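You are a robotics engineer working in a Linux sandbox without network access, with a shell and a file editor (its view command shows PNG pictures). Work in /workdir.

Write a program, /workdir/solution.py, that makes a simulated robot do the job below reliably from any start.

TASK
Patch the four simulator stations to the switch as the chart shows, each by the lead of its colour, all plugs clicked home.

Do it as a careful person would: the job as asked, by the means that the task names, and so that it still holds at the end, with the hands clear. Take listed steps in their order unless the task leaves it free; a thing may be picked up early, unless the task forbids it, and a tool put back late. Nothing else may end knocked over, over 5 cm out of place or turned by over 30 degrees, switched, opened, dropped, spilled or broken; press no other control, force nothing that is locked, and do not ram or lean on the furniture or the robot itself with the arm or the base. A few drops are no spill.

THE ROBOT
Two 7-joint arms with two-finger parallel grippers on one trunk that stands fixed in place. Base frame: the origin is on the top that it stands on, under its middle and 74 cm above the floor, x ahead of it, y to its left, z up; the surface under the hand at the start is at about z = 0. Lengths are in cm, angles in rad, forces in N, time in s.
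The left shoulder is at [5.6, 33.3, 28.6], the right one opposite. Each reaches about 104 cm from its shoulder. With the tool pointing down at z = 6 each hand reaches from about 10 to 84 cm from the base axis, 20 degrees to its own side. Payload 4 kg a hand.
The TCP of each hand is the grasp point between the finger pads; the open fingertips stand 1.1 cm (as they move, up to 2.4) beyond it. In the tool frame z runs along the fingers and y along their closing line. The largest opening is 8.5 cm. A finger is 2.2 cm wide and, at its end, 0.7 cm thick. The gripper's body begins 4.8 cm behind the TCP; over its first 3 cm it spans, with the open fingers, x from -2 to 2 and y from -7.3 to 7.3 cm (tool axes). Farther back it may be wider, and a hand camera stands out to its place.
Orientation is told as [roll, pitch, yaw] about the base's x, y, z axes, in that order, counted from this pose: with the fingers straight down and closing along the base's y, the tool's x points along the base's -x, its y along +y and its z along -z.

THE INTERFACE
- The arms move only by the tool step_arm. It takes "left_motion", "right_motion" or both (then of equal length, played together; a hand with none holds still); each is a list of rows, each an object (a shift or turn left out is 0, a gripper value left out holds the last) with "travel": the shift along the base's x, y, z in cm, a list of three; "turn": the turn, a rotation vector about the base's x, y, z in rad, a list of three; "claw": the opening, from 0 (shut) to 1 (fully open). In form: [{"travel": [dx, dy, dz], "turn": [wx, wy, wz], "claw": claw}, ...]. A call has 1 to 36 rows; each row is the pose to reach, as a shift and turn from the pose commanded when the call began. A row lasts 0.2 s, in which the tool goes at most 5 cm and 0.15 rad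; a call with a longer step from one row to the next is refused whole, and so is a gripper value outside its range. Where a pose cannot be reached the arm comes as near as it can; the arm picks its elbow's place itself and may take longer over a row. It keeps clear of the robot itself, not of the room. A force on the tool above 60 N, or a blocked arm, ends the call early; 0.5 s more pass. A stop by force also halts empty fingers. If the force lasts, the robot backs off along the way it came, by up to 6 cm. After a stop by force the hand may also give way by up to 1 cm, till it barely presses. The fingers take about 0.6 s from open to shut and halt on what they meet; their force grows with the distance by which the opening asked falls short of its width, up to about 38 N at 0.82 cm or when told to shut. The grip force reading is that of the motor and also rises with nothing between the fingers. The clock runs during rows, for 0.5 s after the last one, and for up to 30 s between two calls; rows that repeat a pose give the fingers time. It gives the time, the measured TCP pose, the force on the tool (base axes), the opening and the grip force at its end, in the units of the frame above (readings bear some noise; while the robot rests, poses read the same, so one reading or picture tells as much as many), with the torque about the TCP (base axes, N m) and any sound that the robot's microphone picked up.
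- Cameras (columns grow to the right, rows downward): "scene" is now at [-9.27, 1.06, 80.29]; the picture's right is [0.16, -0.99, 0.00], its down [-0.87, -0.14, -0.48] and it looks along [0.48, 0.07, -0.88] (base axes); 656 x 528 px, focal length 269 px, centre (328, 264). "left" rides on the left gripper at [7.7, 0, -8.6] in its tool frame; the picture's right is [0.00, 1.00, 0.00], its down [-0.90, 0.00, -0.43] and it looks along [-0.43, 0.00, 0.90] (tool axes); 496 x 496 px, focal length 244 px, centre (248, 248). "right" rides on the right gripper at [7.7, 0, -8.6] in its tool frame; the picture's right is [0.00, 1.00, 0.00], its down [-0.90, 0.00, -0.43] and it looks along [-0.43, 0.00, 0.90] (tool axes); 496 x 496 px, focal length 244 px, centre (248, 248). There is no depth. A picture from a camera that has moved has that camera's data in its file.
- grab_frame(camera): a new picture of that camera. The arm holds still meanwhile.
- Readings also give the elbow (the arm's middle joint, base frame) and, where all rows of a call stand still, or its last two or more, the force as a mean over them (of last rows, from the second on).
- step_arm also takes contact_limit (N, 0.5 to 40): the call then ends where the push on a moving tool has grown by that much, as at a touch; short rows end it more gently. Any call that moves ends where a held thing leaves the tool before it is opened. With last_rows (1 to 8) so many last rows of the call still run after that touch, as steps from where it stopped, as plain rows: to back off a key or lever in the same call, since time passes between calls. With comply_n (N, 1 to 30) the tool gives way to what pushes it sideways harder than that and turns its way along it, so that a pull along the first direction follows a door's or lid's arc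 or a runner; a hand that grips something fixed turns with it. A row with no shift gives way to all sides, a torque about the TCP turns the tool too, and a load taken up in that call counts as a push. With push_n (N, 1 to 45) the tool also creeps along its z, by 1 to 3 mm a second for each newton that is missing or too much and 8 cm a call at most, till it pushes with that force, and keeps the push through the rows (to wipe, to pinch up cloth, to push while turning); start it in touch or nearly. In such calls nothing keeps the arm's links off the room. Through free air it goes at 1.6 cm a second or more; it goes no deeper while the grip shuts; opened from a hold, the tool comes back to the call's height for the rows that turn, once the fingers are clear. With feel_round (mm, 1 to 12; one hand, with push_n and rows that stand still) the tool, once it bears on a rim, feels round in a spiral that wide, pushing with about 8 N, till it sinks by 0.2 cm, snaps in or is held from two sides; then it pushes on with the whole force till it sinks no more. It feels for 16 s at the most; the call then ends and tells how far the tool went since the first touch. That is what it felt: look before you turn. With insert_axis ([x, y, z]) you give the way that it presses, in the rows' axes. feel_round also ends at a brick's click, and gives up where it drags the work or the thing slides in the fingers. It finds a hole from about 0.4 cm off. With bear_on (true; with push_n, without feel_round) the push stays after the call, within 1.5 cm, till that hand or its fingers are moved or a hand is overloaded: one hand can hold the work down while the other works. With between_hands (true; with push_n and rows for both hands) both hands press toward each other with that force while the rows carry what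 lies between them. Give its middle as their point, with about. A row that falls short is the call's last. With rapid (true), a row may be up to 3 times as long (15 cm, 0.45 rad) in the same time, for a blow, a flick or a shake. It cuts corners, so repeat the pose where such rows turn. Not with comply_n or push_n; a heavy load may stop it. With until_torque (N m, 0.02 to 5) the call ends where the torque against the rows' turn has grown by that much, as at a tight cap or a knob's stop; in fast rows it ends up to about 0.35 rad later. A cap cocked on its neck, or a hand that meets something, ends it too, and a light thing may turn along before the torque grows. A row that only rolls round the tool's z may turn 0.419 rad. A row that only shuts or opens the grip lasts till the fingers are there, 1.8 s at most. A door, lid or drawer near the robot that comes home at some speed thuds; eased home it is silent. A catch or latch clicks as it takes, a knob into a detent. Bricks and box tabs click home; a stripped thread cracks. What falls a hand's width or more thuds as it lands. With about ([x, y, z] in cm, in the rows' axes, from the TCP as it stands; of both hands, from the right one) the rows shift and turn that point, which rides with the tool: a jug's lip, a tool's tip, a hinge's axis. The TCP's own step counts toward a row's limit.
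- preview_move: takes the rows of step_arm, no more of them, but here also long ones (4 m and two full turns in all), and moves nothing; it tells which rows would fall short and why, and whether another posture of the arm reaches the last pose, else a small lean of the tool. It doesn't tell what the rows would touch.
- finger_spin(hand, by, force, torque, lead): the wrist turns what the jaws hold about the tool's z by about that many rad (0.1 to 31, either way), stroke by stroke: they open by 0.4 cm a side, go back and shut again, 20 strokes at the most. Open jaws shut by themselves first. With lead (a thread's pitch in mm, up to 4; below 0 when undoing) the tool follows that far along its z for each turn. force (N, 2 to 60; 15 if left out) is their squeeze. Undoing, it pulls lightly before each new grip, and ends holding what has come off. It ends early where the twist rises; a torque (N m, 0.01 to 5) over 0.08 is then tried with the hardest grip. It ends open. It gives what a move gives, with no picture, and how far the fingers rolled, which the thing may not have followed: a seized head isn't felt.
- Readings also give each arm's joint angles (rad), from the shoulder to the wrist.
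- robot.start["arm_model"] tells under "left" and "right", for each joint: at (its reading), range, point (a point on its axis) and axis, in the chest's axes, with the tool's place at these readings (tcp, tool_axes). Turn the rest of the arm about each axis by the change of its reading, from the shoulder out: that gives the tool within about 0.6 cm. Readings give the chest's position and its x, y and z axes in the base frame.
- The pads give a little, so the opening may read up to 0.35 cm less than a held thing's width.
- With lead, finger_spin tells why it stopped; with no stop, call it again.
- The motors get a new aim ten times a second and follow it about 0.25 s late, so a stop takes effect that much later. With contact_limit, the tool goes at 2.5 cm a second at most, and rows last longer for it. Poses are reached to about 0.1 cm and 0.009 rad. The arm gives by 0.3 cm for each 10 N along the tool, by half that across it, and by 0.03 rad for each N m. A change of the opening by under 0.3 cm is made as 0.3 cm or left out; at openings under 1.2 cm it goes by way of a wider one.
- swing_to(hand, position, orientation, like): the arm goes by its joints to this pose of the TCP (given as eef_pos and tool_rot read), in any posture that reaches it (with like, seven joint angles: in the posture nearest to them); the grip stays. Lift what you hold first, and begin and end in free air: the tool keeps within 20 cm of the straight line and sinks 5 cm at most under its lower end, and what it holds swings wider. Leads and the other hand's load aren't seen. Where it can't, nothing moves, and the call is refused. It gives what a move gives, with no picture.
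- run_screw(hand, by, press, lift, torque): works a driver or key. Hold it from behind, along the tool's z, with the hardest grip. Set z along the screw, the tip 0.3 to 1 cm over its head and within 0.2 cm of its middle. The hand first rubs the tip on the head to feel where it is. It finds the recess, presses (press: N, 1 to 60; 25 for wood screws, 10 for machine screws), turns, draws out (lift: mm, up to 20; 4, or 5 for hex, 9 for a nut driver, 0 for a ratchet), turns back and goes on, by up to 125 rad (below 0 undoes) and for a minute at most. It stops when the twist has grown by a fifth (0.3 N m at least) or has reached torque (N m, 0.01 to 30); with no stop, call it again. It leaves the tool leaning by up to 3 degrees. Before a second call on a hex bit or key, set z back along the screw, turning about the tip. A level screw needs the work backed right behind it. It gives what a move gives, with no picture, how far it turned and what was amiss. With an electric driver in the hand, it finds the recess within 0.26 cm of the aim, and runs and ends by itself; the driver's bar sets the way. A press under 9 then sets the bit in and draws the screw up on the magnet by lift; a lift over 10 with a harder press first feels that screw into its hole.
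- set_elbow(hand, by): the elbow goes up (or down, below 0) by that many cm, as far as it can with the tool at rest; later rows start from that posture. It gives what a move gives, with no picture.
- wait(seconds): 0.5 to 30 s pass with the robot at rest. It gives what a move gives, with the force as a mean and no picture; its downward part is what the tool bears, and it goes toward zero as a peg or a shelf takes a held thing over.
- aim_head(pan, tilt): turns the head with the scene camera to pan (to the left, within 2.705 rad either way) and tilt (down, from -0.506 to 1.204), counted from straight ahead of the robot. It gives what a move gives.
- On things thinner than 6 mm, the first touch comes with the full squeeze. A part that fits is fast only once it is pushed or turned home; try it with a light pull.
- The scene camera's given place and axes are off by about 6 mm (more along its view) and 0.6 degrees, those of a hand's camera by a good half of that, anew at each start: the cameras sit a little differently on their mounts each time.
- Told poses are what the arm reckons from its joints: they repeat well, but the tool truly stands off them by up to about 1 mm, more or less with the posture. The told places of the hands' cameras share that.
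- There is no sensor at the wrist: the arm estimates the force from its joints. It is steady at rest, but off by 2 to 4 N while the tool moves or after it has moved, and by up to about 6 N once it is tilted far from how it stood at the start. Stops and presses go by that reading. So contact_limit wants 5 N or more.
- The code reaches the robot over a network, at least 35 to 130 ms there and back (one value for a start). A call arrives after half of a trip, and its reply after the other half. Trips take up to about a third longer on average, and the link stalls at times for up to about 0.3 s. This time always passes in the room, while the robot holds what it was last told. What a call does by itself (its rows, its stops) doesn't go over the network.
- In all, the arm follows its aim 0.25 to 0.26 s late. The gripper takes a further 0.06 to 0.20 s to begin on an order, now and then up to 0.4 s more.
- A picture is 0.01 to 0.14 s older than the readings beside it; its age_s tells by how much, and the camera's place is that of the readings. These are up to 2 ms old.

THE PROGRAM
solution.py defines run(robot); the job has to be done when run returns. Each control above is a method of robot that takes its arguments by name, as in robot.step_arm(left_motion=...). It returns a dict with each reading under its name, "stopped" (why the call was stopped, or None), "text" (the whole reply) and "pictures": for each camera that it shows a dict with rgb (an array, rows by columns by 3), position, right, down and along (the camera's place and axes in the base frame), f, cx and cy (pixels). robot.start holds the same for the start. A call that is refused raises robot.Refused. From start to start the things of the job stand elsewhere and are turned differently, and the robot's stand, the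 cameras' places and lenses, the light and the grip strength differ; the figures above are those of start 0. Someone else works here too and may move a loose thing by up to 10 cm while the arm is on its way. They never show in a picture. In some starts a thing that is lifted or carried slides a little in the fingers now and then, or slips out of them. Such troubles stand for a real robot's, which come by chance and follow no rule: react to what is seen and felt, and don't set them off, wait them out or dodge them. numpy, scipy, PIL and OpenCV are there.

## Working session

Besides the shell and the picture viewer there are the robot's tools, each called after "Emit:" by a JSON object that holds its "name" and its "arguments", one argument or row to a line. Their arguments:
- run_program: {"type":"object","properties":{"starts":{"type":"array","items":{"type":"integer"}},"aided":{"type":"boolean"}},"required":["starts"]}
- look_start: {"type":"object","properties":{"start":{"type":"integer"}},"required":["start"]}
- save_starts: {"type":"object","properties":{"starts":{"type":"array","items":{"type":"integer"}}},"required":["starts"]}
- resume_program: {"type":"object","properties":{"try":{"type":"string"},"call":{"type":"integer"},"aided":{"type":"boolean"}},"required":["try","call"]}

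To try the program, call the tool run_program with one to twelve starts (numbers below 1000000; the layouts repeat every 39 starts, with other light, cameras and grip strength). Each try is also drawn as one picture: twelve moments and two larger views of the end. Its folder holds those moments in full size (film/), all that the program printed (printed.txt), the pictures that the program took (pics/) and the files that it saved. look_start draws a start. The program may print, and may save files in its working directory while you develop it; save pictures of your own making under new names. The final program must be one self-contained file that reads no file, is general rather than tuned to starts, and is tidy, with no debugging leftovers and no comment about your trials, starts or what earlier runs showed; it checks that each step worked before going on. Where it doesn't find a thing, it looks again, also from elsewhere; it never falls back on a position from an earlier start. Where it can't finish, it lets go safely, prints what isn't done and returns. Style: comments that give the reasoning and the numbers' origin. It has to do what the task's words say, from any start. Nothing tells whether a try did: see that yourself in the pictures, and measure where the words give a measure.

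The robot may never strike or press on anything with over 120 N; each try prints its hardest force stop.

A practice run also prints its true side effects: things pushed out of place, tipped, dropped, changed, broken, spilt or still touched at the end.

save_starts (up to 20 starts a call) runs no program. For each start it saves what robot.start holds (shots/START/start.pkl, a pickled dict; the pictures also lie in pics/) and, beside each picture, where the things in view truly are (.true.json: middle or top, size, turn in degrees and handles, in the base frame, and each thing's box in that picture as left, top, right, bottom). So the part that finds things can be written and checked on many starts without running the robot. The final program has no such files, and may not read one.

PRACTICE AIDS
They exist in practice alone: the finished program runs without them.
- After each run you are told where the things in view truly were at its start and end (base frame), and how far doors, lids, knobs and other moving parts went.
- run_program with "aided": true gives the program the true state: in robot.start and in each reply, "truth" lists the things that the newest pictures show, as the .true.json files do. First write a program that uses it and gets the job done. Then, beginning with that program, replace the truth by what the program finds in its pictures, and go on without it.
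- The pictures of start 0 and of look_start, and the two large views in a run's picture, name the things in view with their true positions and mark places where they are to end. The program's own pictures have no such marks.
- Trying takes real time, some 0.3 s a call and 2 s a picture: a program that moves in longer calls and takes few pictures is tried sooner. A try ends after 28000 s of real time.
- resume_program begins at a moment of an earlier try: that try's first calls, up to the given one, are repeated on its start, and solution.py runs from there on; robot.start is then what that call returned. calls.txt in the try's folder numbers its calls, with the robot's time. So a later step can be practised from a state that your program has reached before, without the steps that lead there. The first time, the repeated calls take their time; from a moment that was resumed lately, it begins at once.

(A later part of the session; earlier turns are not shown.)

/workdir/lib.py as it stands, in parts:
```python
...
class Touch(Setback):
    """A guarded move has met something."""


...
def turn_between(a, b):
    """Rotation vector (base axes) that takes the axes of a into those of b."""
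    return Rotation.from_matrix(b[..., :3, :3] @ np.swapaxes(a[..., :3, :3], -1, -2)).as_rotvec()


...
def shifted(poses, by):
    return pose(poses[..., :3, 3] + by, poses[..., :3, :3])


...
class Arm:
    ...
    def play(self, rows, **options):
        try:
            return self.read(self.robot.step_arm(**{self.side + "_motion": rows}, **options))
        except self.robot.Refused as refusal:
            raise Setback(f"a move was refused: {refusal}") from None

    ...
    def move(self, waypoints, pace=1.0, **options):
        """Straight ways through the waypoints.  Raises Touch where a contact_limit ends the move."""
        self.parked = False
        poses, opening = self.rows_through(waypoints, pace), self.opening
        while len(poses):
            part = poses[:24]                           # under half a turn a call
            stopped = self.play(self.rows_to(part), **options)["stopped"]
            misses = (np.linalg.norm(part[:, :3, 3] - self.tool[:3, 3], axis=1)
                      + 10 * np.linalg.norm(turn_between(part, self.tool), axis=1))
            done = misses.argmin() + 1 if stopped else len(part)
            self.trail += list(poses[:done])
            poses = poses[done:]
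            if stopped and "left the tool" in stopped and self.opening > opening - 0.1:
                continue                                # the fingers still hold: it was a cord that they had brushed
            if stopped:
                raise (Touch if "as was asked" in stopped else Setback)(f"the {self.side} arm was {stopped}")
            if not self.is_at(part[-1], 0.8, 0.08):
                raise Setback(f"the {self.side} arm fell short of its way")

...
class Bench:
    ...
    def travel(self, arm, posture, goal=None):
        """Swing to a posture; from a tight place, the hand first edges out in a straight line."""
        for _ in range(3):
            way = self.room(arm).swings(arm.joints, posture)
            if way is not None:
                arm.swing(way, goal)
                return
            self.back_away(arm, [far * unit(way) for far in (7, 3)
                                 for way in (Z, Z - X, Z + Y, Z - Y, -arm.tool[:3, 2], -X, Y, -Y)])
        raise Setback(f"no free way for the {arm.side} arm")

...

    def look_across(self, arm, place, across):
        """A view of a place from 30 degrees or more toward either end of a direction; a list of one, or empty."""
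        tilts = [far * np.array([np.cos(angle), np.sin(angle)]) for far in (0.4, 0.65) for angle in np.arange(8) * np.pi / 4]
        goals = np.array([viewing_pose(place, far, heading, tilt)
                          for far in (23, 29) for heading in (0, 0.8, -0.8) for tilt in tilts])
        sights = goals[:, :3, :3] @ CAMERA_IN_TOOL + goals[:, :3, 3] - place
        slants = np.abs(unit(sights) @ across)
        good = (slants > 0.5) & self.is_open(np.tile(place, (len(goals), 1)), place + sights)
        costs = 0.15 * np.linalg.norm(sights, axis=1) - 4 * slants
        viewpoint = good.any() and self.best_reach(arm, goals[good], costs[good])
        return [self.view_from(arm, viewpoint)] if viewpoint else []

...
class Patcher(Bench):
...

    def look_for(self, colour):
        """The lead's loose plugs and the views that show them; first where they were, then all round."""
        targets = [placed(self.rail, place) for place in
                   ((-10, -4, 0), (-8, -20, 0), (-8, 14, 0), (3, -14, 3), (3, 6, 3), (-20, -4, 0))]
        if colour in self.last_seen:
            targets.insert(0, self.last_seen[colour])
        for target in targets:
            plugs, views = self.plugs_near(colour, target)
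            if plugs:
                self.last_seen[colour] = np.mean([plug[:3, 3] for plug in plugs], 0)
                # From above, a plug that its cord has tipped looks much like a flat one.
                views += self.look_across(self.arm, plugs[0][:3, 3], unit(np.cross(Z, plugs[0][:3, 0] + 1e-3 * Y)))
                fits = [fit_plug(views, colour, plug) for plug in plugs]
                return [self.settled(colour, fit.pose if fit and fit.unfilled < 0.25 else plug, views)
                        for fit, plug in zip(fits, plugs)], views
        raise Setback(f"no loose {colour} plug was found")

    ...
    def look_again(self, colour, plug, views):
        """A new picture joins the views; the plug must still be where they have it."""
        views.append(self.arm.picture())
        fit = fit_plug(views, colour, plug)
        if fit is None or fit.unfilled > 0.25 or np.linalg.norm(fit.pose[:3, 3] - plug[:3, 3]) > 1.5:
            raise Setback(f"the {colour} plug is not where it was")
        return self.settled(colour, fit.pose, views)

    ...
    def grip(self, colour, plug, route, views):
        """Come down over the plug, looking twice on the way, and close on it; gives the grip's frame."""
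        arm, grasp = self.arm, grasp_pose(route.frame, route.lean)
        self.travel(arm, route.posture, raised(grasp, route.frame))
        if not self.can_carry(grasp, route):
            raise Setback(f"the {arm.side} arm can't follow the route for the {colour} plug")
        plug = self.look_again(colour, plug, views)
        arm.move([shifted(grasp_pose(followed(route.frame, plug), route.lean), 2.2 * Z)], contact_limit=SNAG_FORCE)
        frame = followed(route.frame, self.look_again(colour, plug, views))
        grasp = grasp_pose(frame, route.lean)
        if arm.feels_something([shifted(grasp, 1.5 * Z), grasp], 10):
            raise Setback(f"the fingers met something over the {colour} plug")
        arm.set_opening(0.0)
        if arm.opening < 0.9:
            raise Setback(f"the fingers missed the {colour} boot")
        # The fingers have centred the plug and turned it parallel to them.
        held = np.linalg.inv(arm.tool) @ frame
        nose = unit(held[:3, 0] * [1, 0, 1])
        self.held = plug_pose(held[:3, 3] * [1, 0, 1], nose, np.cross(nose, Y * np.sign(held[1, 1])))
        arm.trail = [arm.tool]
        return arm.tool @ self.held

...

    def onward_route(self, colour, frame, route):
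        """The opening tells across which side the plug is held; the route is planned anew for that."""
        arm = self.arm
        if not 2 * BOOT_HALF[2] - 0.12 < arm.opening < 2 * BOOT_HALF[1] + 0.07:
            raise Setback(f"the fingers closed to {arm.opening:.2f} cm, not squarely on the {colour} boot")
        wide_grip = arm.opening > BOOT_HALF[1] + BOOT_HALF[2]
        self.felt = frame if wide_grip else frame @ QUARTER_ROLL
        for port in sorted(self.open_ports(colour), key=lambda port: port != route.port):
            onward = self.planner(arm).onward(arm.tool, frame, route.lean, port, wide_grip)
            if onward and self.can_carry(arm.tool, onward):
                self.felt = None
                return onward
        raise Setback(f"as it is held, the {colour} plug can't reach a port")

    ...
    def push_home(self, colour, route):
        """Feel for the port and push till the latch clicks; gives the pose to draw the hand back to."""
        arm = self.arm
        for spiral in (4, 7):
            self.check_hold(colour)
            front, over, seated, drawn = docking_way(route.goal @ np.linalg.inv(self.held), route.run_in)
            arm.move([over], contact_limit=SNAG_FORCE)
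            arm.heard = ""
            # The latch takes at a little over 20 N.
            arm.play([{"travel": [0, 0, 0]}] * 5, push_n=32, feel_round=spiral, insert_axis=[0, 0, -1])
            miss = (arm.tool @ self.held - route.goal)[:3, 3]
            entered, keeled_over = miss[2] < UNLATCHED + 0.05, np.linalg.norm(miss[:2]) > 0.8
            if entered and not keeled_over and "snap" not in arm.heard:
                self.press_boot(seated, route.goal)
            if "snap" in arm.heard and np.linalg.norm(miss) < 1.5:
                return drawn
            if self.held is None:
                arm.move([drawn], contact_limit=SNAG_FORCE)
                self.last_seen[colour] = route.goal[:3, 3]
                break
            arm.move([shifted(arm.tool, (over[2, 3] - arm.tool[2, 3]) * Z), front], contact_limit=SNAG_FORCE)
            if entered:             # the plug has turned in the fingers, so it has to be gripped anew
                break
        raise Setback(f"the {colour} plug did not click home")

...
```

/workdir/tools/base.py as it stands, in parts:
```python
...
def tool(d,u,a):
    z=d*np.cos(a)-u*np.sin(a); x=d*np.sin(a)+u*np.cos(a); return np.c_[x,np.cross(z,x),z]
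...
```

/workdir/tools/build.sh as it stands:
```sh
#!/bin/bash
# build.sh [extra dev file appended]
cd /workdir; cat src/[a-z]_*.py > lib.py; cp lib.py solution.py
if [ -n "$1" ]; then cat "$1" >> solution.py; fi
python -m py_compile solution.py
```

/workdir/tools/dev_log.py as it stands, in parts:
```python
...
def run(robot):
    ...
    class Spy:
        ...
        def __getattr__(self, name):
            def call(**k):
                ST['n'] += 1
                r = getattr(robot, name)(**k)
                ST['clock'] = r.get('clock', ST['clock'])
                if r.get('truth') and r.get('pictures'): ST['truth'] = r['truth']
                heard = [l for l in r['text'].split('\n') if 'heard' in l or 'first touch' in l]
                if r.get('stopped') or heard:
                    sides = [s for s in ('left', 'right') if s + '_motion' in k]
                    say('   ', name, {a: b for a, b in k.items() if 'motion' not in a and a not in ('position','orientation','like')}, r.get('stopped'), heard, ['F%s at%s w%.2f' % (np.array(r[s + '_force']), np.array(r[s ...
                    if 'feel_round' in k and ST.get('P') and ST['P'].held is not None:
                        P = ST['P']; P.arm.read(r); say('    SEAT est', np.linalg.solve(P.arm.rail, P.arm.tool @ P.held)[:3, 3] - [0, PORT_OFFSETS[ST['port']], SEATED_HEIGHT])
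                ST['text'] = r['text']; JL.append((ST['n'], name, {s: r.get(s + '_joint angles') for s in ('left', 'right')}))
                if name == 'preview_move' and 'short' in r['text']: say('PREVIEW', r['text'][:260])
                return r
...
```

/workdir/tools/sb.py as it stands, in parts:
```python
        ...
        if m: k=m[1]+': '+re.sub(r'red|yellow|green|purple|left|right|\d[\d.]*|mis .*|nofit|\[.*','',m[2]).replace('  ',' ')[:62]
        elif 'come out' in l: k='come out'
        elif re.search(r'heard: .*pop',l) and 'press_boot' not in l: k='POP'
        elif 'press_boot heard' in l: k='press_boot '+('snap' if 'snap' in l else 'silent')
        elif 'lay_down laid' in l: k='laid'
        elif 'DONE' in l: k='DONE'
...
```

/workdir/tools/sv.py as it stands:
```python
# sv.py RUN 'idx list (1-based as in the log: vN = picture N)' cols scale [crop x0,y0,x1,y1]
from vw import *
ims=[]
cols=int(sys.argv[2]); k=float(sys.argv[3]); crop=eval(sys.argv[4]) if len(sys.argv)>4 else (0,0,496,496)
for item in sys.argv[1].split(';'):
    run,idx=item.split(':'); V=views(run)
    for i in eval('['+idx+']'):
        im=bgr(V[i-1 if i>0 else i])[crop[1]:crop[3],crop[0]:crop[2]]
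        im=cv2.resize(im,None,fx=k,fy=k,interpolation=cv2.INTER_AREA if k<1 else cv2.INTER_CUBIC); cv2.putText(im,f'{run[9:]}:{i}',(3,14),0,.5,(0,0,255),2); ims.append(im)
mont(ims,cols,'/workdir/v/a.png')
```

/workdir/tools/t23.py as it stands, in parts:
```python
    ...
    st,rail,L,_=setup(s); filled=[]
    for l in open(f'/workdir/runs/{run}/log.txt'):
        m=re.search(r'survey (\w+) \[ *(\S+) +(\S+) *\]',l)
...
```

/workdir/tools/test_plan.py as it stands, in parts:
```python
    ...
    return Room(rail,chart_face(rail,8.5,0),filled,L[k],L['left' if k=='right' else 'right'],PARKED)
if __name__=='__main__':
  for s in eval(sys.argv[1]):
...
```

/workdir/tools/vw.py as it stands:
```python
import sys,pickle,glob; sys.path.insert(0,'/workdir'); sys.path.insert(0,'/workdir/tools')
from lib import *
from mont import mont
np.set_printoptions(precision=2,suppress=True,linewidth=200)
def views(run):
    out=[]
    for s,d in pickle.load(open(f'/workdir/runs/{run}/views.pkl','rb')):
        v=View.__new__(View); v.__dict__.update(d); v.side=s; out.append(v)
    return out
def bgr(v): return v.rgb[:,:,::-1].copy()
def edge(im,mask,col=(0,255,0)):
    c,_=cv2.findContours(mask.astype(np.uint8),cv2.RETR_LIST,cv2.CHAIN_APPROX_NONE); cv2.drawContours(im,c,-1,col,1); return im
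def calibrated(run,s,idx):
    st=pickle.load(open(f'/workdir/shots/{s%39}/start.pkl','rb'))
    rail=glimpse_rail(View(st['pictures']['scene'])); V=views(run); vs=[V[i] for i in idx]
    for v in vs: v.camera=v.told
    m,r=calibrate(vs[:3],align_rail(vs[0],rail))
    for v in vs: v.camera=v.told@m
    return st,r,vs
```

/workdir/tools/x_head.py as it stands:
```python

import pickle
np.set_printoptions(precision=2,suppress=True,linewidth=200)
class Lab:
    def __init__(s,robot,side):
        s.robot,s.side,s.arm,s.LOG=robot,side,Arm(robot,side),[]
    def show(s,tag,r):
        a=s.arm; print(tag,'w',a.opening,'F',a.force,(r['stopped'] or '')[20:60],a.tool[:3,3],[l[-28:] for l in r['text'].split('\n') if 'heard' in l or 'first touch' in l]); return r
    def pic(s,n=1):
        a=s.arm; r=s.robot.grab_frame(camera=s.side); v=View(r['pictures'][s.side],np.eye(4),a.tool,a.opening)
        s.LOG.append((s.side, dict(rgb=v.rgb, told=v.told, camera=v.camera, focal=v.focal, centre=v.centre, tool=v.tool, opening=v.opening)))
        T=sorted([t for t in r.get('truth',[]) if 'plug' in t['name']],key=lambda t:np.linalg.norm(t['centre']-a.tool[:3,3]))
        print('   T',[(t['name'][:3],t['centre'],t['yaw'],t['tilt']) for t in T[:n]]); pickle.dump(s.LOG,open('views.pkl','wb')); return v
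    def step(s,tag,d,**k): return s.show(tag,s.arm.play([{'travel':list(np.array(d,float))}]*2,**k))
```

View /workdir/runs/018_start5/film.png

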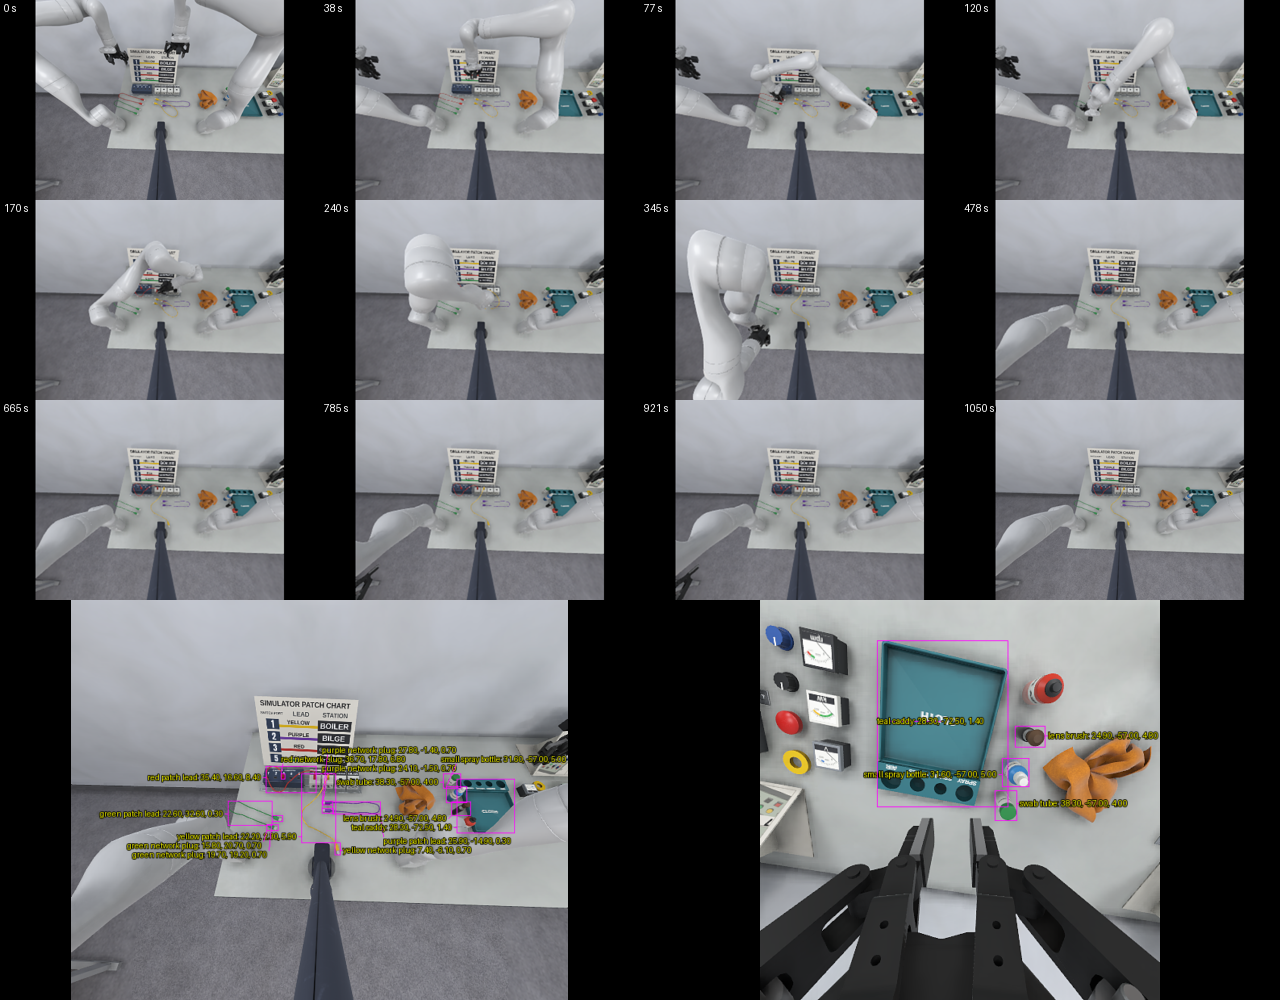

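```bash
cd /workdir; cat > tools/att.py <<'E'
# att.py RUN [max lines]: one line per attempt
import sys,re,numpy as np
def nums(s): return [float(x) for x in re.findall(r'-?\d+\.?\d*',s)]
SHORT={'not where':'MOVED','met something':'MET','reach a port':'CLASS','squarely':'ASKEW','follow the route':'PREVIEW','did not click':'NOCLICK','no free way':'NOWAY','refused':'REFUSED','missed':'MISSED','neither':'NEITHER','no loose':'NOTFOUND','slipped':'SLIP','fell short':'short','as was asked':'touch','passed':'FORCE','blocked':'BLOCKED','left the tool':'LEFT'}
def lines(run):
    out=[];cur=None;plugs=[];T=[]
    for l in open(f'/workdir/runs/{run}/log.txt'):
        m=re.match(r' *(\d+)\.\d #(\d+) v(\d+) +(.*)',l)
        if not m: continue
        t,n,v,b=m.groups()
        if b.startswith('survey'): row=nums(b)[:2]
        if b.startswith('look_for'):
            c=b.split()[1]; plugs=[nums(x) for x in re.findall(r"'([^']*)'",b)]; T=[nums(x) for x in re.findall(r'\(array\(\[[^)]*\)[^)]*\)',b)]
            out.append(f'{t:>4} v{v} {c[:3]}'); first=True
        elif b.startswith('way_to') and 'none' not in b[:20]:
            m=re.search(r'(left|right) plug\[([^]]*)\] port (\w+) lean (\S+) roll (\S+) cost (\S+) (.*)way',b); xy=nums(m[2]); p=min(plugs,key=lambda p:np.hypot(p[0]-xy[0],p[1]-xy[1]))
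            tr=min(T,key=lambda t:np.hypot(t[0]-p[0],t[1]-p[1])) if T else None
            tt='T?' if tr is None or np.hypot(tr[0]-p[0],tr[1]-p[1])>1.5 else f'T{90-tr[4]:.0f}'
            g=nums(m[7]); goal=f'p{m[3]}'+{(-1,0):'F',(1,0):'B',(0,1):'L',(0,-1):'R'}[int(g[0]),int(g[1])] if m[3]!='None' else f'spot({g[0]-row[0]:.0f},{g[1]:.0f})'
            out[-1]+=f' ({p[0]-row[0]:.0f},{p[1]:.0f}{",z%.1f"%p[2] if p[2]>1.1 else ""}) h{np.degrees(np.arctan2(p[4],p[3])):.0f} p{np.degrees(np.arcsin(np.clip(p[5],-1,1))):.0f} r{p[6]:.0f} {tt} {m[1][0]}{m[4]}{"/"+m[5] if abs(float(m[5]))>.1 else ""} {goal}'
        elif not out: continue
        elif b.startswith('grip w'): out[-1]+=' w'+b.split()[2]
        elif b.startswith('onward_route'):
            g=nums(b); s=f'p{int(g[0])}'+{(-1,0):'F',(1,0):'B',(0,1):'L',(0,-1):'R'}[int(g[1]),int(g[2])]
            if s not in out[-1]: out[-1]+=' >'+s
        elif 'SEAT est' in b and 'snap' not in last: out[-1]+=' est(%.1f,%.1f,%.1f)'%tuple(nums(b))
        elif 'DONE' in b: out[-1]+=' OK'
        elif 'lay_down laid' in b: out[-1]+=' laid'
        elif b.startswith('SETBACK'):
            w=b.split()[2]; k=next((v for a,v in SHORT.items() if a in b),b[:40]); k=k if k.isupper() else f'{w}-{k}'
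            if w in('look_for','look_across'): k='look-'+k
            if k=='MOVED': k+=' '+b.split()[-1]
            out[-1]+=' '+k
        elif 'come out' in b: out.append('     OUT '+b.split()[2])
        if re.search(r'heard: [^\']*pop',b) and 'press_boot' not in b: out[-1]+=f' POP#{n}'
        if 'CL30' in b or ("'contact_limit': 30" in b and 'snap' in b): out[-1]+=' pressed'
        last=b
    return [re.sub(r'( look-\w+)\1+',r'\1+',o) for o in out if len(o)>14 or 'OUT' in o],row
if __name__=='__main__':
    for r in sys.argv[1].split(','):
        o,row=lines(r); print('==',r,row); print('\n'.join(o[int(sys.argv[3]) if len(sys.argv)>3 else 0:int(sys.argv[2]) if len(sys.argv)>2 else 999]))
E
python tools/att.py 018_start0,018_start1,018_start4,018_start6,018_start10 26
```

```text
== 018_start0 [41.69, 10.86]
  59 v11 red (-8,13) h-95 p-0 r90 T0 r-62 p5R w1.40 >p5F OK look-REFUSED
 137 v20 red (-12,13,z1.6) h-156 p-23 r31 T22 r54/0.38 p2F w1.40 OK
 184 v27 yel (-7,-3) h87 p-5 r-0 T2 r54 p6F MET
 216 v32 yel (-11,-3) h93 p0 r-0 T0 r46/0.13 p6F w1.40 OK
 278 v39 yel (-6,-1) h104 p-0 r-0 T0 r38/-0.41 p0F w1.31 >p0R OK
 347 v46 gre (-16,13) h-80 p-0 r0 T0 r-54 p4F w1.40 OK
 410 v53 gre (-21,13) h-151 p-0 r90 T0 r46 p7L w1.31 OK
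 477 v60 pur (-10,4) h119 p-0 r-0 T0 r46 p1F w1.29 CLASS
 523 v65 pur (-14,3) h122 p-0 r90 T0 r38 p1R w1.29 est(0.2,0.1,0.4) press_boot-short withdraw-touch
 598 v72 pur (-5,17) h-7 p0 r90 T-1 r80 spot(-15,7) w1.40 laid
 657 v77 pur (-7,8) h-91 p-0 r90 T0 r-54/0.13 p1R w1.40 CLASS
 693 v82 pur (-15,7) h-62 p0 r0 T-2 r-48/-0.13 p1F w1.40 CLASS
 719 v87 pur (-15,7) h-61 p-0 r0 T-2 r80 spot(-18,3) w1.40 laid
 771 v92 pur (-18,3) h-60 p0 r0 T-2 r54 p8R w1.40 CLASS
 802 v97 pur (-19,3) h-61 p0 r0 T-2 r70 p1F w1.40 OK
 853 v104 pur (-5,6) h-93 p-0 r90 T0 r54/0.41 p8R w1.40 CLASS
 901 v113 pur (-5,6) h-95 p0 r90 T0 r54/0.41 p8R w1.40 CLASS
 938 v118 pur (-5,5) h-96 p-0 r0 T0 r80/0.41 spot(-11,7) w1.45 laid
 979 v123 pur (-12,7) h-118 p-0 r90 T0 r62 p8R w1.31 OK
     OUT red
     OUT green look-NOTFOUND+
1148 v163 red (13,17,z8.2) h102 p6 r25 T? r118/-0.41 spot(-12,17) MOVED 0.59/0.39
1181 v167 red (0,4,z7.5) h180 p-90 r-44 T? r54 p5F MOVED 0.45/0.38 look-NOTFOUND
1255 v186 red NEITHER
1271 v189 red (0,4,z7.5) h180 p-90 r-48 T? r62 spot(-11,3) MOVED 0.40/0.37 look-NOTFOUND+
1389 v221 gre (-0,11,z7.7) h-171 p-90 r15 T? r54 p4F w1.40 POP#702 est(-0.1,-0.1,0.0) press_boot-short withdraw-short
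== 018_start1 [41.75, 21.06]
  65 v11 red (-8,25) h-80 p-0 r0 T0 l24 p5F
  88 v14 red (-8,25) h-80 p0 r-0 T0 l24 p2B w1.41 OK
 151 v21 red (-12,25) h-81 p-0 r0 T0 l24 p5F w1.41 OK
 202 v28 yel (-8,16) h89 p0 r-0 T0 r54 p6F
 230 v31 yel (-8,16) h88 p-0 r-0 T0 r54 p6F w1.41 OK
 279 v38 yel (-13,16) h116 p-0 r90 T0 r38 p0R w1.28 OK
 335 v44 gre (-9,24) h-123 p-0 r0 T0 l62 p7F
 374 v47 gre (-9,24) h-121 p-0 r90 T0 l46/0.26 p7L w1.44 >p7F OK
 441 v54 gre (-24,25) h156 p0 r90 T0 l38 p4L w1.41 CLASS
 485 v59 gre (-24,25) h157 p0 r0 T0 r38 p4F
 507 v62 gre (-24,25) h155 p-0 r-0 T0 r46 p4F w1.41 OK
 556 v69 pur (-14,0) h116 p-0 r-0 T0 r38 p8F w1.41 OK
 607 v76 pur (-18,-2) h151 p-0 r90 T0 r38 p1R PREVIEW
 628 v79 pur (-18,-2) h151 p-0 r90 T0 r30 p1R w1.28 plug_in-touch
 715 v85 pur (-31,-2) h-115 p-0 r90 T0 r80/-0.13 spot(-29,-8) w1.31 laid look-NOWAY+
     OUT yellow
 865 v103 yel (-0,34,z8.2) h50 p-90 r-134 T? r30 p0F w1.44 plug_in-touch withdraw-short
 913 v109 yel (-0,35,z7.7) h56 p-90 r-131 T88 l54 p0L w1.31 POP#427 est(0.1,0.1,0.4) pressed OK plug_in-short
 973 v116 pur (-29,-8) h-91 p0 r90 T0 r38 p1R look-NOWAY
1021 v120 pur (-29,-8) h-89 p-9 r90 T0 r38 p1R w1.31 plug_in-touch look-NOWAY+
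1265 v145 pur (-28,-8) h-98 p-7 r50 T0 r38/-0.40 p1R w1.31 est(-0.2,0.0,0.8) est(-0.2,-0.1,0.9) NOCLICK withdraw-touch POP#588 look-BLOCKED
1358 v155 pur (-14,15,z1.1) h-127 p-8 r55 T11 r-54/-0.40 p1R w1.31 est(-0.9,0.9,1.6) push_home-touch
1448 v163 pur (-12,18,z1.7) h-109 p-32 r-32 T29 r80/-0.35 spot(-18,17) w1.31 laid
1495 v168 pur (-13,20) h-127 p-8 r-0 T8 l38 p1R
1531 v171 pur (-13,20) h-126 p-9 r-0 T8 l24 p1B w1.31 >p1R OK
     OUT yellow
== 018_start4 [36.67, 10.92]
  67 v11 red (-8,13) h-83 p-0 r90 T0 r-62 p2R w1.40 >p2F OK
 124 v18 red (-13,13) h-128 p-0 r0 T0 l46 p5F
 148 v21 red (-13,13) h-127 p0 r-0 T0 l46 p5F w1.33 >p5R OK
 204 v28 yel (-8,-7) h-83 p-40 r5 T0 l46 p6F w1.40 est(0.2,0.1,0.1) NOCLICK
 263 v35 yel (1,-2,z7.0) h-19 p13 r10 T-13 l-54/0.18 p6F w1.33 >p6L est(-0.2,-0.0,1.0) est(-0.2,0.0,0.9) NOCLICK
 343 v43 yel (-11,-4) h80 p-6 r90 T0 l80 spot(-18,-0) w1.40 laid
 383 v48 yel (-19,-0) h117 p-0 r-0 T0 l46 p6F w1.40 est(-0.2,0.1,0.2) press_boot-short withdraw-short
 450 v55 yel (-1,-2,z8.5) h158 p-79 r-21 T86 l38 p6F w1.40 est(0.3,-0.2,1.1) est(0.0,-0.6,1.1) NOCLICK
 530 v63 yel (2,1,z7.1) h-8 p7 r-8 T-7 l80/-0.13 spot(-8,14) MET withdraw-touch
 563 v68 yel (2,-3,z7.0) h134 p-3 r24 T1 l62/0.41 spot(-15,-0) w1.43 laid
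 608 v73 yel (-15,-0) h-168 p-5 r20 T3 l46/0.29 p6F w1.40 OK
 656 v80 yel (-5,-5,z14.2) h41 p-16 r65 T? l54/-0.39 p0L MOVED 0.67/0.64
 684 v84 gre (-18,17) h-87 p-1 r5 T0 r70/-0.13 p4F
 716 v87 gre (-18,17) h-87 p0 r90 T0 r-62/-0.13 p7R w1.43 CLASS
 745 v92 gre (-18,17) h-86 p-0 r0 T0 r70 p4F w1.40 OK
 802 v99 gre (-23,17) h-164 p-0 r90 T0 r38 p7L w1.27 OK
 866 v106 pur (-6,5) h95 p-6 r-26 T0 l38/-0.41 p8F
 901 v109 pur (-10,6) h97 p2 r-3 T0 l-54 p8F NOWAY
 925 v112 pur (-6,5) h98 p0 r90 T0 l-48/-0.26 p8L MET
 959 v117 pur (-10,6) h96 p0 r-0 T0 l80 spot(-15,10) w1.40 laid
 999 v122 pur (-15,10) h105 p-0 r-0 T0 l54 p8F w1.40 OK
1062 v131 pur (-6,5) h97 p-0 r0 T0 r70/-0.26 p1F
1089 v134 pur (-6,5) h95 p-2 r0 T0 r70/-0.26 p1F w1.92 ASKEW
1124 v139 pur (-6,5) h103 p-6 r-0 T0 r70/-0.26 p1F w1.92 ASKEW
1156 v144 pur (-6,5) h107 p-1 r90 T0 r80/-0.26 spot(-11,3) w1.89 laid
1213 v153 yel (1,1,z7.1) h-7 p3 r49 T-3 r-54/-0.13 p0R MET withdraw-touch
== 018_start6 [36.72, 10.93]
  64 v11 red (-8,18) h-85 p-1 r3 T0 r-62 p2F w1.41 OK
 121 v18 red (-14,15) h-116 p0 r90 T0 l46 p5R
 142 v20 red (-14,15) h-116 p-12 r90 T0 l46/-0.13 p5R w1.32 OK
 198 v27 yel (-8,-2) h69 p-0 r90 T0 l46 p6L w1.41 CLASS
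 242 v32 yel (-7,-3) h68 p-0 r0 T0 l38 p6F w1.41 OK
 290 v39 yel (-12,-1) h117 p-0 r0 T0 r30 p0F
 328 v42 yel (-12,-1) h117 p-3 r-7 T0 r30/-0.12 p0F w1.32 >p0R OK
 393 v49 gre (-20,15) h-149 p-0 r-0 T0 r54 p4F w1.41 OK
 449 v56 gre (-21,19) h-162 p-0 r-0 T0 l46 p7F
 477 v59 gre (-21,19) h-163 p-0 r90 T0 l46 p7L w1.41 >p7F OK
 535 v66 pur (-15,9) h80 p0 r90 T0 l-54 p8L w1.41 >p8F SLIP
 599 v73 pur (-16,9) h47 p6 r90 T0 l38 p8L MET
 635 v78 pur (-14,6) h109 p-0 r0 T2 l80 spot(-11,10) w1.47 laid
 676 v83 pur (-11,10) h102 p-6 r-0 T6 l38 p8F w1.41 est(0.1,0.0,-0.1) press_boot-short withdraw-short
 736 v90 pur (-0,-13,z7.9) h-45 p-90 r139 T90 l54 p8F w1.41 OK
 775 v97 pur (-10,3) h104 p0 r-0 T0 l54 p1L w1.41 CLASS
 809 v102 pur (-9,3) h102 p0 r-0 T0 r46 p1F
 834 v105 pur (-10,2) h103 p-0 r-0 T0 r46 p1F w1.41 plug_in-touch
 893 v111 pur (-9,2) h106 p-6 r-0 T3 r80 spot(-11,7) w1.41 laid
 942 v120 pur (-11,7) h117 p-0 r-0 T2 r38 p1F w1.41 OK
== 018_start10 [36.62, 11.13]
  62 v12 red (-8,9) h-93 p-0 r-0 T0 r70 p2F w1.40 OK
 121 v19 red (-13,10) h-117 p-0 r90 T0 r-54 p5R w1.27 est(0.0,-0.2,0.8) OK
 193 v27 yel (-8,-0) h102 p-0 r-0 T0 l46/-0.13 p6F
 222 v30 yel (-8,-0) h103 p-0 r0 T0 l46/-0.13 p6F NOWAY
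 245 v33 yel (-8,-0) h103 p-0 r0 T0 l-48/-0.13 p6F w1.44 OK
 302 v40 yel (-13,-2) h128 p-0 r-0 T0 r30/-0.13 p0F
 333 v43 yel (-13,-2) h128 p-0 r-0 T0 r30/-0.13 p0F w1.33 >p0R OK withdraw-touch withdraw-touch
 405 v50 gre (-19,9) h-91 p-0 r0 T0 r62 p4F w1.40 OK
 465 v57 gre (-23,9) h-147 p-0 r90 T0 r38 p7L w1.33 OK
 534 v64 pur (-22,-7) h97 p-0 r-0 T0 l62 p8F
 563 v67 pur (-22,-7) h97 p-0 r-0 T0 l-54/0.13 p8F w1.40 OK
 627 v74 pur (-12,-10) h151 p-0 r0 T0 r70 p1F
 654 v77 pur (-12,-10) h151 p-0 r0 T0 r70 p1F w1.40 est(0.0,-0.0,0.3) press_boot-short withdraw-short
 727 v86 pur (-0,21,z7.9) h72 p-90 r-103 T89 r38 p1F w1.40 OK
```

```bash
cd /workdir; python tools/att.py 018_start7,018_start8,018_start9,018_start13,018_start17,018_start31 24 | grep -vE 'p[0-9][FBLR]$'
```

```text
== 018_start7 [36.54, 10.97]
  86 v15 red (-8,17) h-95 p-0 r0 T0 r70 p2F w1.40 OK
 179 v25 red (-13,18) h-135 p-0 r-0 T0 l46 p5F w1.30 >p5R OK
 235 v32 yel (-7,-5) h102 p-0 r90 T1 l-54/-0.13 p6L MET
 307 v37 yel (-11,-5) h99 p-0 r0 T0 l46 p6F w1.40 OK
 370 v44 yel (-7,-4) h110 p-0 r-0 T0 l-54/-0.26 p0R w1.48 ASKEW
 466 v63 yel (-15,23,z1.2) h59 p-5 r-1 T8 r30 p0F w1.40 est(0.0,-0.8,1.2) est(0.1,-0.6,0.2) NOCLICK
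 563 v71 yel (1,28,z3.2) h106 p-62 r49 T66 r48/-0.19 spot(-15,17) w1.33 laid
 611 v76 yel (-15,17) h-161 p-0 r90 T0 r46 p0R w1.30 OK look-REFUSED+
 680 v89 gre (-18,22) h-95 p-0 r90 T0 r70 p4F MET look-REFUSED+
 737 v104 pur (-12,2) h114 p-0 r-0 T0 r38 p1F w1.40 OK
 796 v111 pur (-23,6) h-166 p-0 r90 T0 r30 p8L w1.33 OK look-REFUSED+
 873 v126 gre (-20,21) h-80 p-0 r90 T0 r70/-0.26 p4F REFUSED look-REFUSED
 893 v131 gre (-18,22) h-94 p-0 r90 T0 r70 p4F MET look-REFUSED+
 932 v140 gre (-20,21) h-80 p-0 r0 T0 r80/-0.13 spot(-22,14) MET look-REFUSED+
== 018_start8 [41.69, 16.02]
  72 v12 red (-6,19) h-94 p-0 r0 T0 r70/0.13 p5F w1.49 ASKEW
 154 v20 red (-11,19) h-91 p-5 r0 T0 l38 p5F w1.39 OK
 213 v27 red (-6,13) h-107 p-6 r90 T0 l70/0.26 p2L PREVIEW
 258 v33 red (-6,13) h-110 p-0 r90 T0 r80/0.26 spot(-11,19) w1.39 laid
 304 v38 red (-12,19,z1.3) h-177 p-26 r2 T23 r38 p2F w1.39 OK
 352 v45 yel (-8,3) h92 p-0 r0 T0 r62 p6F w1.39 OK
 404 v52 yel (-12,3) h116 p-3 r27 T-1 r38/-0.13 p0F w1.92 ASKEW
 446 v57 yel (-12,3) h118 p-3 r28 T0 r30/-0.13 p0F w1.92 ASKEW
 489 v62 yel (-12,3) h118 p-4 r28 T0 r80/0.41 spot(-18,5) w1.37 laid
 528 v67 yel (-18,5) h137 p-0 r0 T3 r38 p0F w1.32 CLASS
 562 v72 yel (-19,5) h135 p-5 r-3 T3 r30 p0F w1.32 >p0R OK withdraw-touch withdraw-touch POP#278
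 630 v79 gre (-16,17) h-72 p0 r0 T0 r-62 p4F w1.39 OK
 688 v86 gre (-20,16) h-144 p-0 r90 T0 r54 p7R w1.32 OK
 747 v93 pur (-11,8) h93 p-0 r0 T0 r38 p1F w1.44 LEFT
 795 v98 pur (-10,10) h93 p0 r90 T-4 r30 p8L MOVED 0.66/0.60
 836 v104 pur (-11,8,z1.5) h92 p3 r8 T-5 r80/0.15 spot(-15,12) w1.49 laid
 876 v109 pur (-15,12) h96 p-0 r-0 T0 r38 p1F w1.39 OK
 938 v116 pur (-9,11) h102 p-27 r67 T5 r46/-0.36 p8R PREVIEW
 961 v119 pur (-9,11) h99 p-30 r63 T5 r38/-0.35 p8R MOVED 0.29/0.27
 982 v123 pur (-9,10) h-52 p-17 r124 T? r80/0.39 spot(-15,5) MOVED 0.39/0.26
1015 v127 pur (-9,11) h102 p-16 r90 T5 r62 spot(-15,8) MOVED 0.34/0.31
1043 v131 pur (-9,11) h99 p-31 r63 T5 r30/-0.35 p8R MOVED 0.32/0.30
== 018_start9 [41.55, 16.22]
  56 v11 red (-6,20) h-95 p0 r0 T0 r-62/0.41 p5F w1.52 ASKEW
 117 v19 red (-10,20) h-94 p-0 r0 T0 l24 p5F w1.40 OK
 173 v26 red (-5,16) h-108 p-9 r90 T2 l100/0.25 spot(-11,19) w1.44 laid
 217 v31 red (-12,19,z1.2) h-180 p-20 r-0 T21 l30 p2B w1.44 est(-0.0,-0.1,0.2) pressed OK plug_in-short withdraw-touch POP#131
 305 v41 yel (-8,12) h70 p0 r-0 T0 r54 p6F MET
 337 v46 yel (-8,12) h70 p0 r-0 T0 r46 p6F MET
 373 v51 yel (-12,13) h70 p0 r-0 T0 r80 spot(-15,16) w1.40 laid
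 409 v56 yel (-8,12) h74 p0 r-0 T0 r54 p6F MET
 445 v61 yel (-8,12) h74 p0 r-0 T0 r46 p6F MET
 482 v66 yel (-15,16) h87 p0 r0 T0 r80 spot(-15,23) w1.40 laid
 521 v71 yel (-15,17) h79 p-0 r-0 T0 r54 p6F w1.40 OK
 573 v78 yel (-8,12) h76 p-0 r-0 T0 r38 p0F MET
 641 v86 gre (-9,28) h-95 p0 r0 T0 l46 p7F w1.40 OK
 734 v96 gre (-17,23) h152 p-12 r-0 T11 r54 p4F w1.40 est(0.1,0.0,0.2) pressed press_boot-short withdraw-short
 782 v103 gre (-0,16,z7.9) h-162 p-82 r16 T? r46 p4F w1.40 POP#385 est(-1.6,-0.1,-0.5) NOCLICK
 840 v110 gre (-1,18,z7.0) h68 p4 r-3 T-4 r80 spot(-11,23) w1.32 laid
 877 v115 gre (-12,23) h97 p-0 r90 T0 r38 p4R w1.28 OK withdraw-touch withdraw-touch POP#446
 940 v122 pur (-9,-0) h97 p-0 r90 T0 r46 p8R MET
 979 v127 pur (-12,-1) h105 p0 r0 T0 r38 p8F MET
1018 v132 pur (-12,-1) h104 p0 r90 T1 r80 spot(-15,5) w1.40 laid
== 018_start13 [31.67, 15.89]
  66 v11 red (-10,13) h-95 p-0 r0 T0 r70 p2F w1.40 OK
 120 v18 red (-5,13) h-100 p-6 r90 T0 r80/0.41 spot(-12,15) w1.32 laid
 191 v26 red (-11,15) h-131 p-0 r90 T0 l46 p5R w1.32 OK
 246 v33 yel (-9,1) h91 p-0 r90 T0 l38 p6R PREVIEW
 289 v36 yel (-9,1) h91 p-0 r90 T0 l46 p6R w1.40 >p6F OK
 340 v43 yel (-15,1) h117 p-0 r90 T0 l46 p0R w1.27 OK
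 435 v53 gre (-21,17) h-118 p-0 r0 T0 r62/-0.13 p4F w1.49 ASKEW
 467 v58 gre (-17,14) h-112 p-0 r0 T0 r70 p4F w1.40 OK
 513 v64 gre (-21,17) h-151 p-0 r90 T0 r46 p7L w1.32 OK
 571 v71 pur (-24,7) h-165 p-0 r90 T0 r30 p1R w1.40 >p1F OK
 634 v82 pur (-24,4) h-148 p0 r-0 T0 r30 p8F w1.40 OK
     OUT red
     OUT green
 703 v92 red (0,9,z7.8) h-141 p-90 r46 T? r46 p5F w1.43 POP#337 OK
 743 v99 gre (0,16,z7.9) h-45 p-90 r156 T? r30 p4F w1.57 ASKEW
 777 v104 gre (-0,16,z7.7) h153 p-90 r-6 T? r38 p4F w1.49 ASKEW
 804 v109 gre (-0,16,z7.8) h45 p-90 r-116 T? r62 spot(-12,15) w1.43 POP#399 laid
 841 v114 gre (-7,12,z1.3) h110 p-17 r90 T12 r38/-0.24 p4R MISSED
 879 v119 gre (-6,12) h119 p-0 r90 T0 r70/-0.26 p4F MISSED
 946 v132 gre (-5,13) h96 p-1 r90 T0 r80/-0.41 spot(-11,12) MOVED 0.39/0.30
 992 v141 gre (10,7,z4.3) h-98 p12 r139 T? r100/0.40 spot(-11,8) MOVED 0.56/0.36
1026 v145 gre (-5,13) h95 p-1 r90 T0 r62/-0.41 p4F MOVED 0.35/0.26
== 018_start17 [31.53, 15.93]
  68 v11 red (-7,14) h-88 p-0 r90 T0 r-62/0.13 p2R w1.45 CLASS
  99 v16 red (-7,14) h-90 p-0 r0 T0 r70 p2F w1.39 est(0.2,0.0,0.3) pressed press_boot-short withdraw-short
 161 v23 red (0,23,z7.3) h-135 p-90 r47 T? r48 spot(-15,19) w1.32 POP#87 laid
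 199 v28 red (-16,19,z1.5) h-138 p-27 r-4 T26 r46 p5F w1.32 >p5R OK
 248 v35 red (-14,10) h-128 p0 r90 T0 r-54 p2R w1.29 OK
 336 v45 yel (-7,-0) h75 p-0 r7 T0 l46/-0.13 p6F w1.45 OK
 380 v52 yel (-12,1) h123 p-0 r90 T0 l-54 p0R w1.32 est(0.3,-0.2,0.9) push_home-touch
 463 v59 yel (-13,2) h100 p0 r-0 T0 l30 p0B NOWAY
 486 v62 yel (-13,2) h100 p0 r-0 T0 l80 spot(-11,8) w1.29 laid
 528 v67 yel (-12,8) h90 p0 r-0 T0 l30 p0B NOWAY
 552 v70 yel (-12,8) h91 p0 r-0 T0 l24 p0B NOWAY
 575 v73 yel (-12,8) h91 p0 r-0 T0 l80 spot(-15,12) w1.32 laid
 615 v78 yel (-15,12) h93 p-0 r90 T0 l38 p0R w1.32 OK
 674 v84 gre (-15,26) h-110 p-0 r-0 T0 l24 p7F w1.39 OK
 767 v94 gre (-24,20) h153 p-0 r90 T0 r38 p4R w1.45 >p4F OK
 853 v104 pur (-19,4) h89 p-23 r-0 T0 l46 p8F MOVED 1.00/1.00
 877 v108 pur (-15,4) h85 p-0 r-0 T0 l38 p8F MOVED 1.00/1.00
 898 v112 pur (-19,4) h84 p-22 r-1 T0 l80/0.24 spot(-15,8) MOVED 1.00/1.00
 925 v116 pur (-15,4) h85 p-0 r-0 T0 l62 spot(-15,8) MOVED 1.00/1.00
 948 v120 pur (-15,4) h85 p-0 r-0 T0 l-48 p8F NOWAY
 971 v123 pur (-19,4) h89 p-0 r-0 T0 l46 p8F MOVED 1.00/1.00
== 018_start31 [41.66, 45.97]
  70 v12 red (-7,46) h-81 p-0 r90 T0 l-62 p5R w1.39 CLASS
 109 v17 red (-11,46) h-82 p-0 r-0 T0 l30 p2B w1.39 OK
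 180 v24 red (-5,45) h-94 p-0 r90 T0 r118/0.41 spot(-11,38)
 235 v28 red (-5,45) h-94 p0 r0 T0 r118/0.41 spot(-15,38)
 285 v32 red (-5,45) h-94 p-0 r90 T0 l62/0.41 spot(-11,38) w1.45 laid
 331 v37 red (-12,38) h-103 p-0 r0 T0 l30 p5B w1.28 >p5R OK
 417 v44 yel (-11,29) h83 p-0 r0 T0 l30 p6B w1.39 OK
 508 v50 yel (-6,29,z1.1) h30 p2 r2 T5 l46/0.41 p0F w1.36 plug_in-touch
 592 v55 yel (-6,30) h16 p7 r0 T0 l70/0.40 p0F PREVIEW
 620 v57 yel (-6,30) h15 p7 r0 T0 l100 spot(-11,38) MOVED 0.56/0.55
 664 v61 yel (-6,30) h16 p0 r0 T0 l100 spot(-11,38) MOVED 0.52/0.51
 697 v65 yel (-6,30) h16 p0 r0 T0 l70/0.41 p0F PREVIEW
 730 v67 yel (-6,30) h15 p6 r0 T0 l70/0.41 p0F PREVIEW
 770 v69 yel (-6,30) h16 p7 r0 T0 l118/-0.25 spot(-11,38) MOVED 1.00/1.00
 815 v73 yel (-6,30) h15 p0 r0 T1 l100 spot(-11,38) MOVED 0.55/0.54
 844 v77 gre (-23,46) h-64 p-0 r90 T0 l24 p4R w1.39 >p4B est(-1.2,-0.0,0.2) NOCLICK
 939 v83 gre (-18,43) h-107 p-0 r90 T0 l30 p4R w1.39 >p4B OK
 998 v90 gre (-24,44) h-100 p-0 r0 T0 l30 p7B PREVIEW
1021 v93 gre (-24,44) h-99 p-0 r90 T0 l24 p7L w1.39 CLASS
1052 v98 gre (-24,44) h-100 p-0 r0 T0 l62 spot(-29,45) w1.45 laid
1091 v103 gre (-29,45) h-128 p-0 r90 T0 l30 p7L w1.39 CLASS
1121 v108 gre (-29,45) h-128 p-0 r0 T0 l24 p7B PREVIEW
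1141 v111 gre (-29,45) h-128 p-0 r0 T0 l48 spot(-29,38) w1.39 laid
1186 v116 gre (-29,38) h-112 p-0 r90 T-1 l30 p7L w1.39 CLASS
```

```bash
cd /workdir/tools; python sv.py '018_start17:102,103,104,105;018_start4:26,27,28,30;018_start9:41,43;018_start0:27,29' 4 0.65
```

```text
(no output)
```

View /workdir/v/a.png

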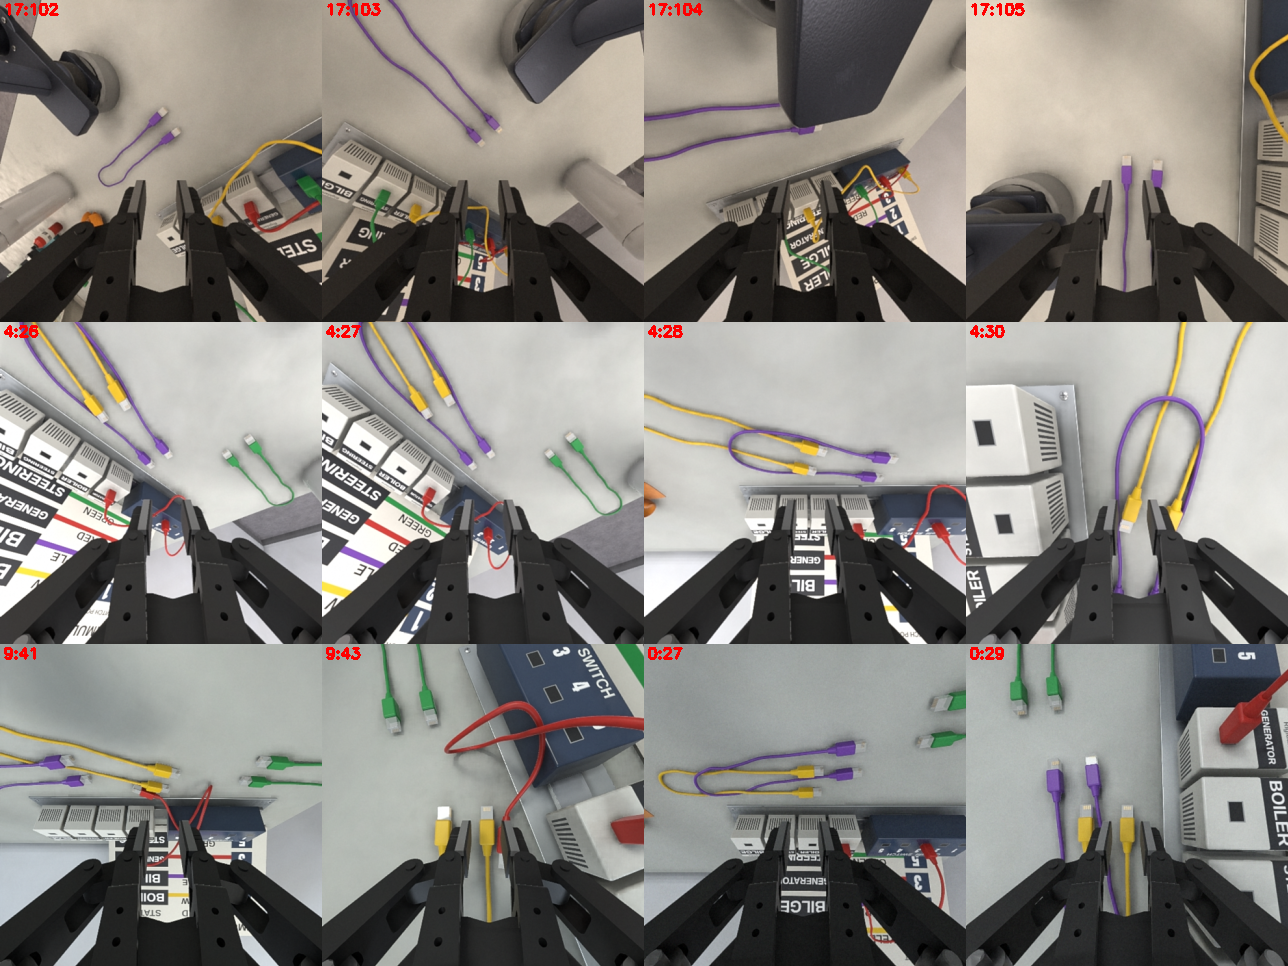

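```bash
cd /workdir; sed -n 60,67p runs/018_start17/calls.txt | cut -c1-200; cat > tools/x2.py <<'E'
def run(robot):
    L=Lab(robot,'right'); arm=L.arm; L.pic(); T0=arm.tool
    def rot(): print('    rot',turn_between(T0,arm.tool),'shift',arm.tool[:3,3]-T0[:3,3])
    L.show('feel',arm.play([{"travel": [0, 0, 0]}] * 5, push_n=10, feel_round=4, insert_axis=[0, 0, -1])); rot(); L.pic()
    T1=arm.tool
    for k in range(1,12):
        goal=shifted(T1,-0.15*k*Z)
        r=L.show('down%.2f'%(.15*k),arm.play([{'travel':[0,0,-.15]}]*2)); rot()
        if 'snap' in r['text'] or arm.force[2]>40: break
    L.pic()
E
(cat tools/x_head.py; cat tools/x2.py) > /tmp/x.py; tools/build.sh /tmp/x.py
```

```text
60 119.9 s step_arm
61 120.0 s grab_frame
62 125.1 s step_arm
63 125.2 s grab_frame
64 127.5 s step_arm
65 131.7 s step_arm
66 132.7 s step_arm
67 134.7 s step_arm
```

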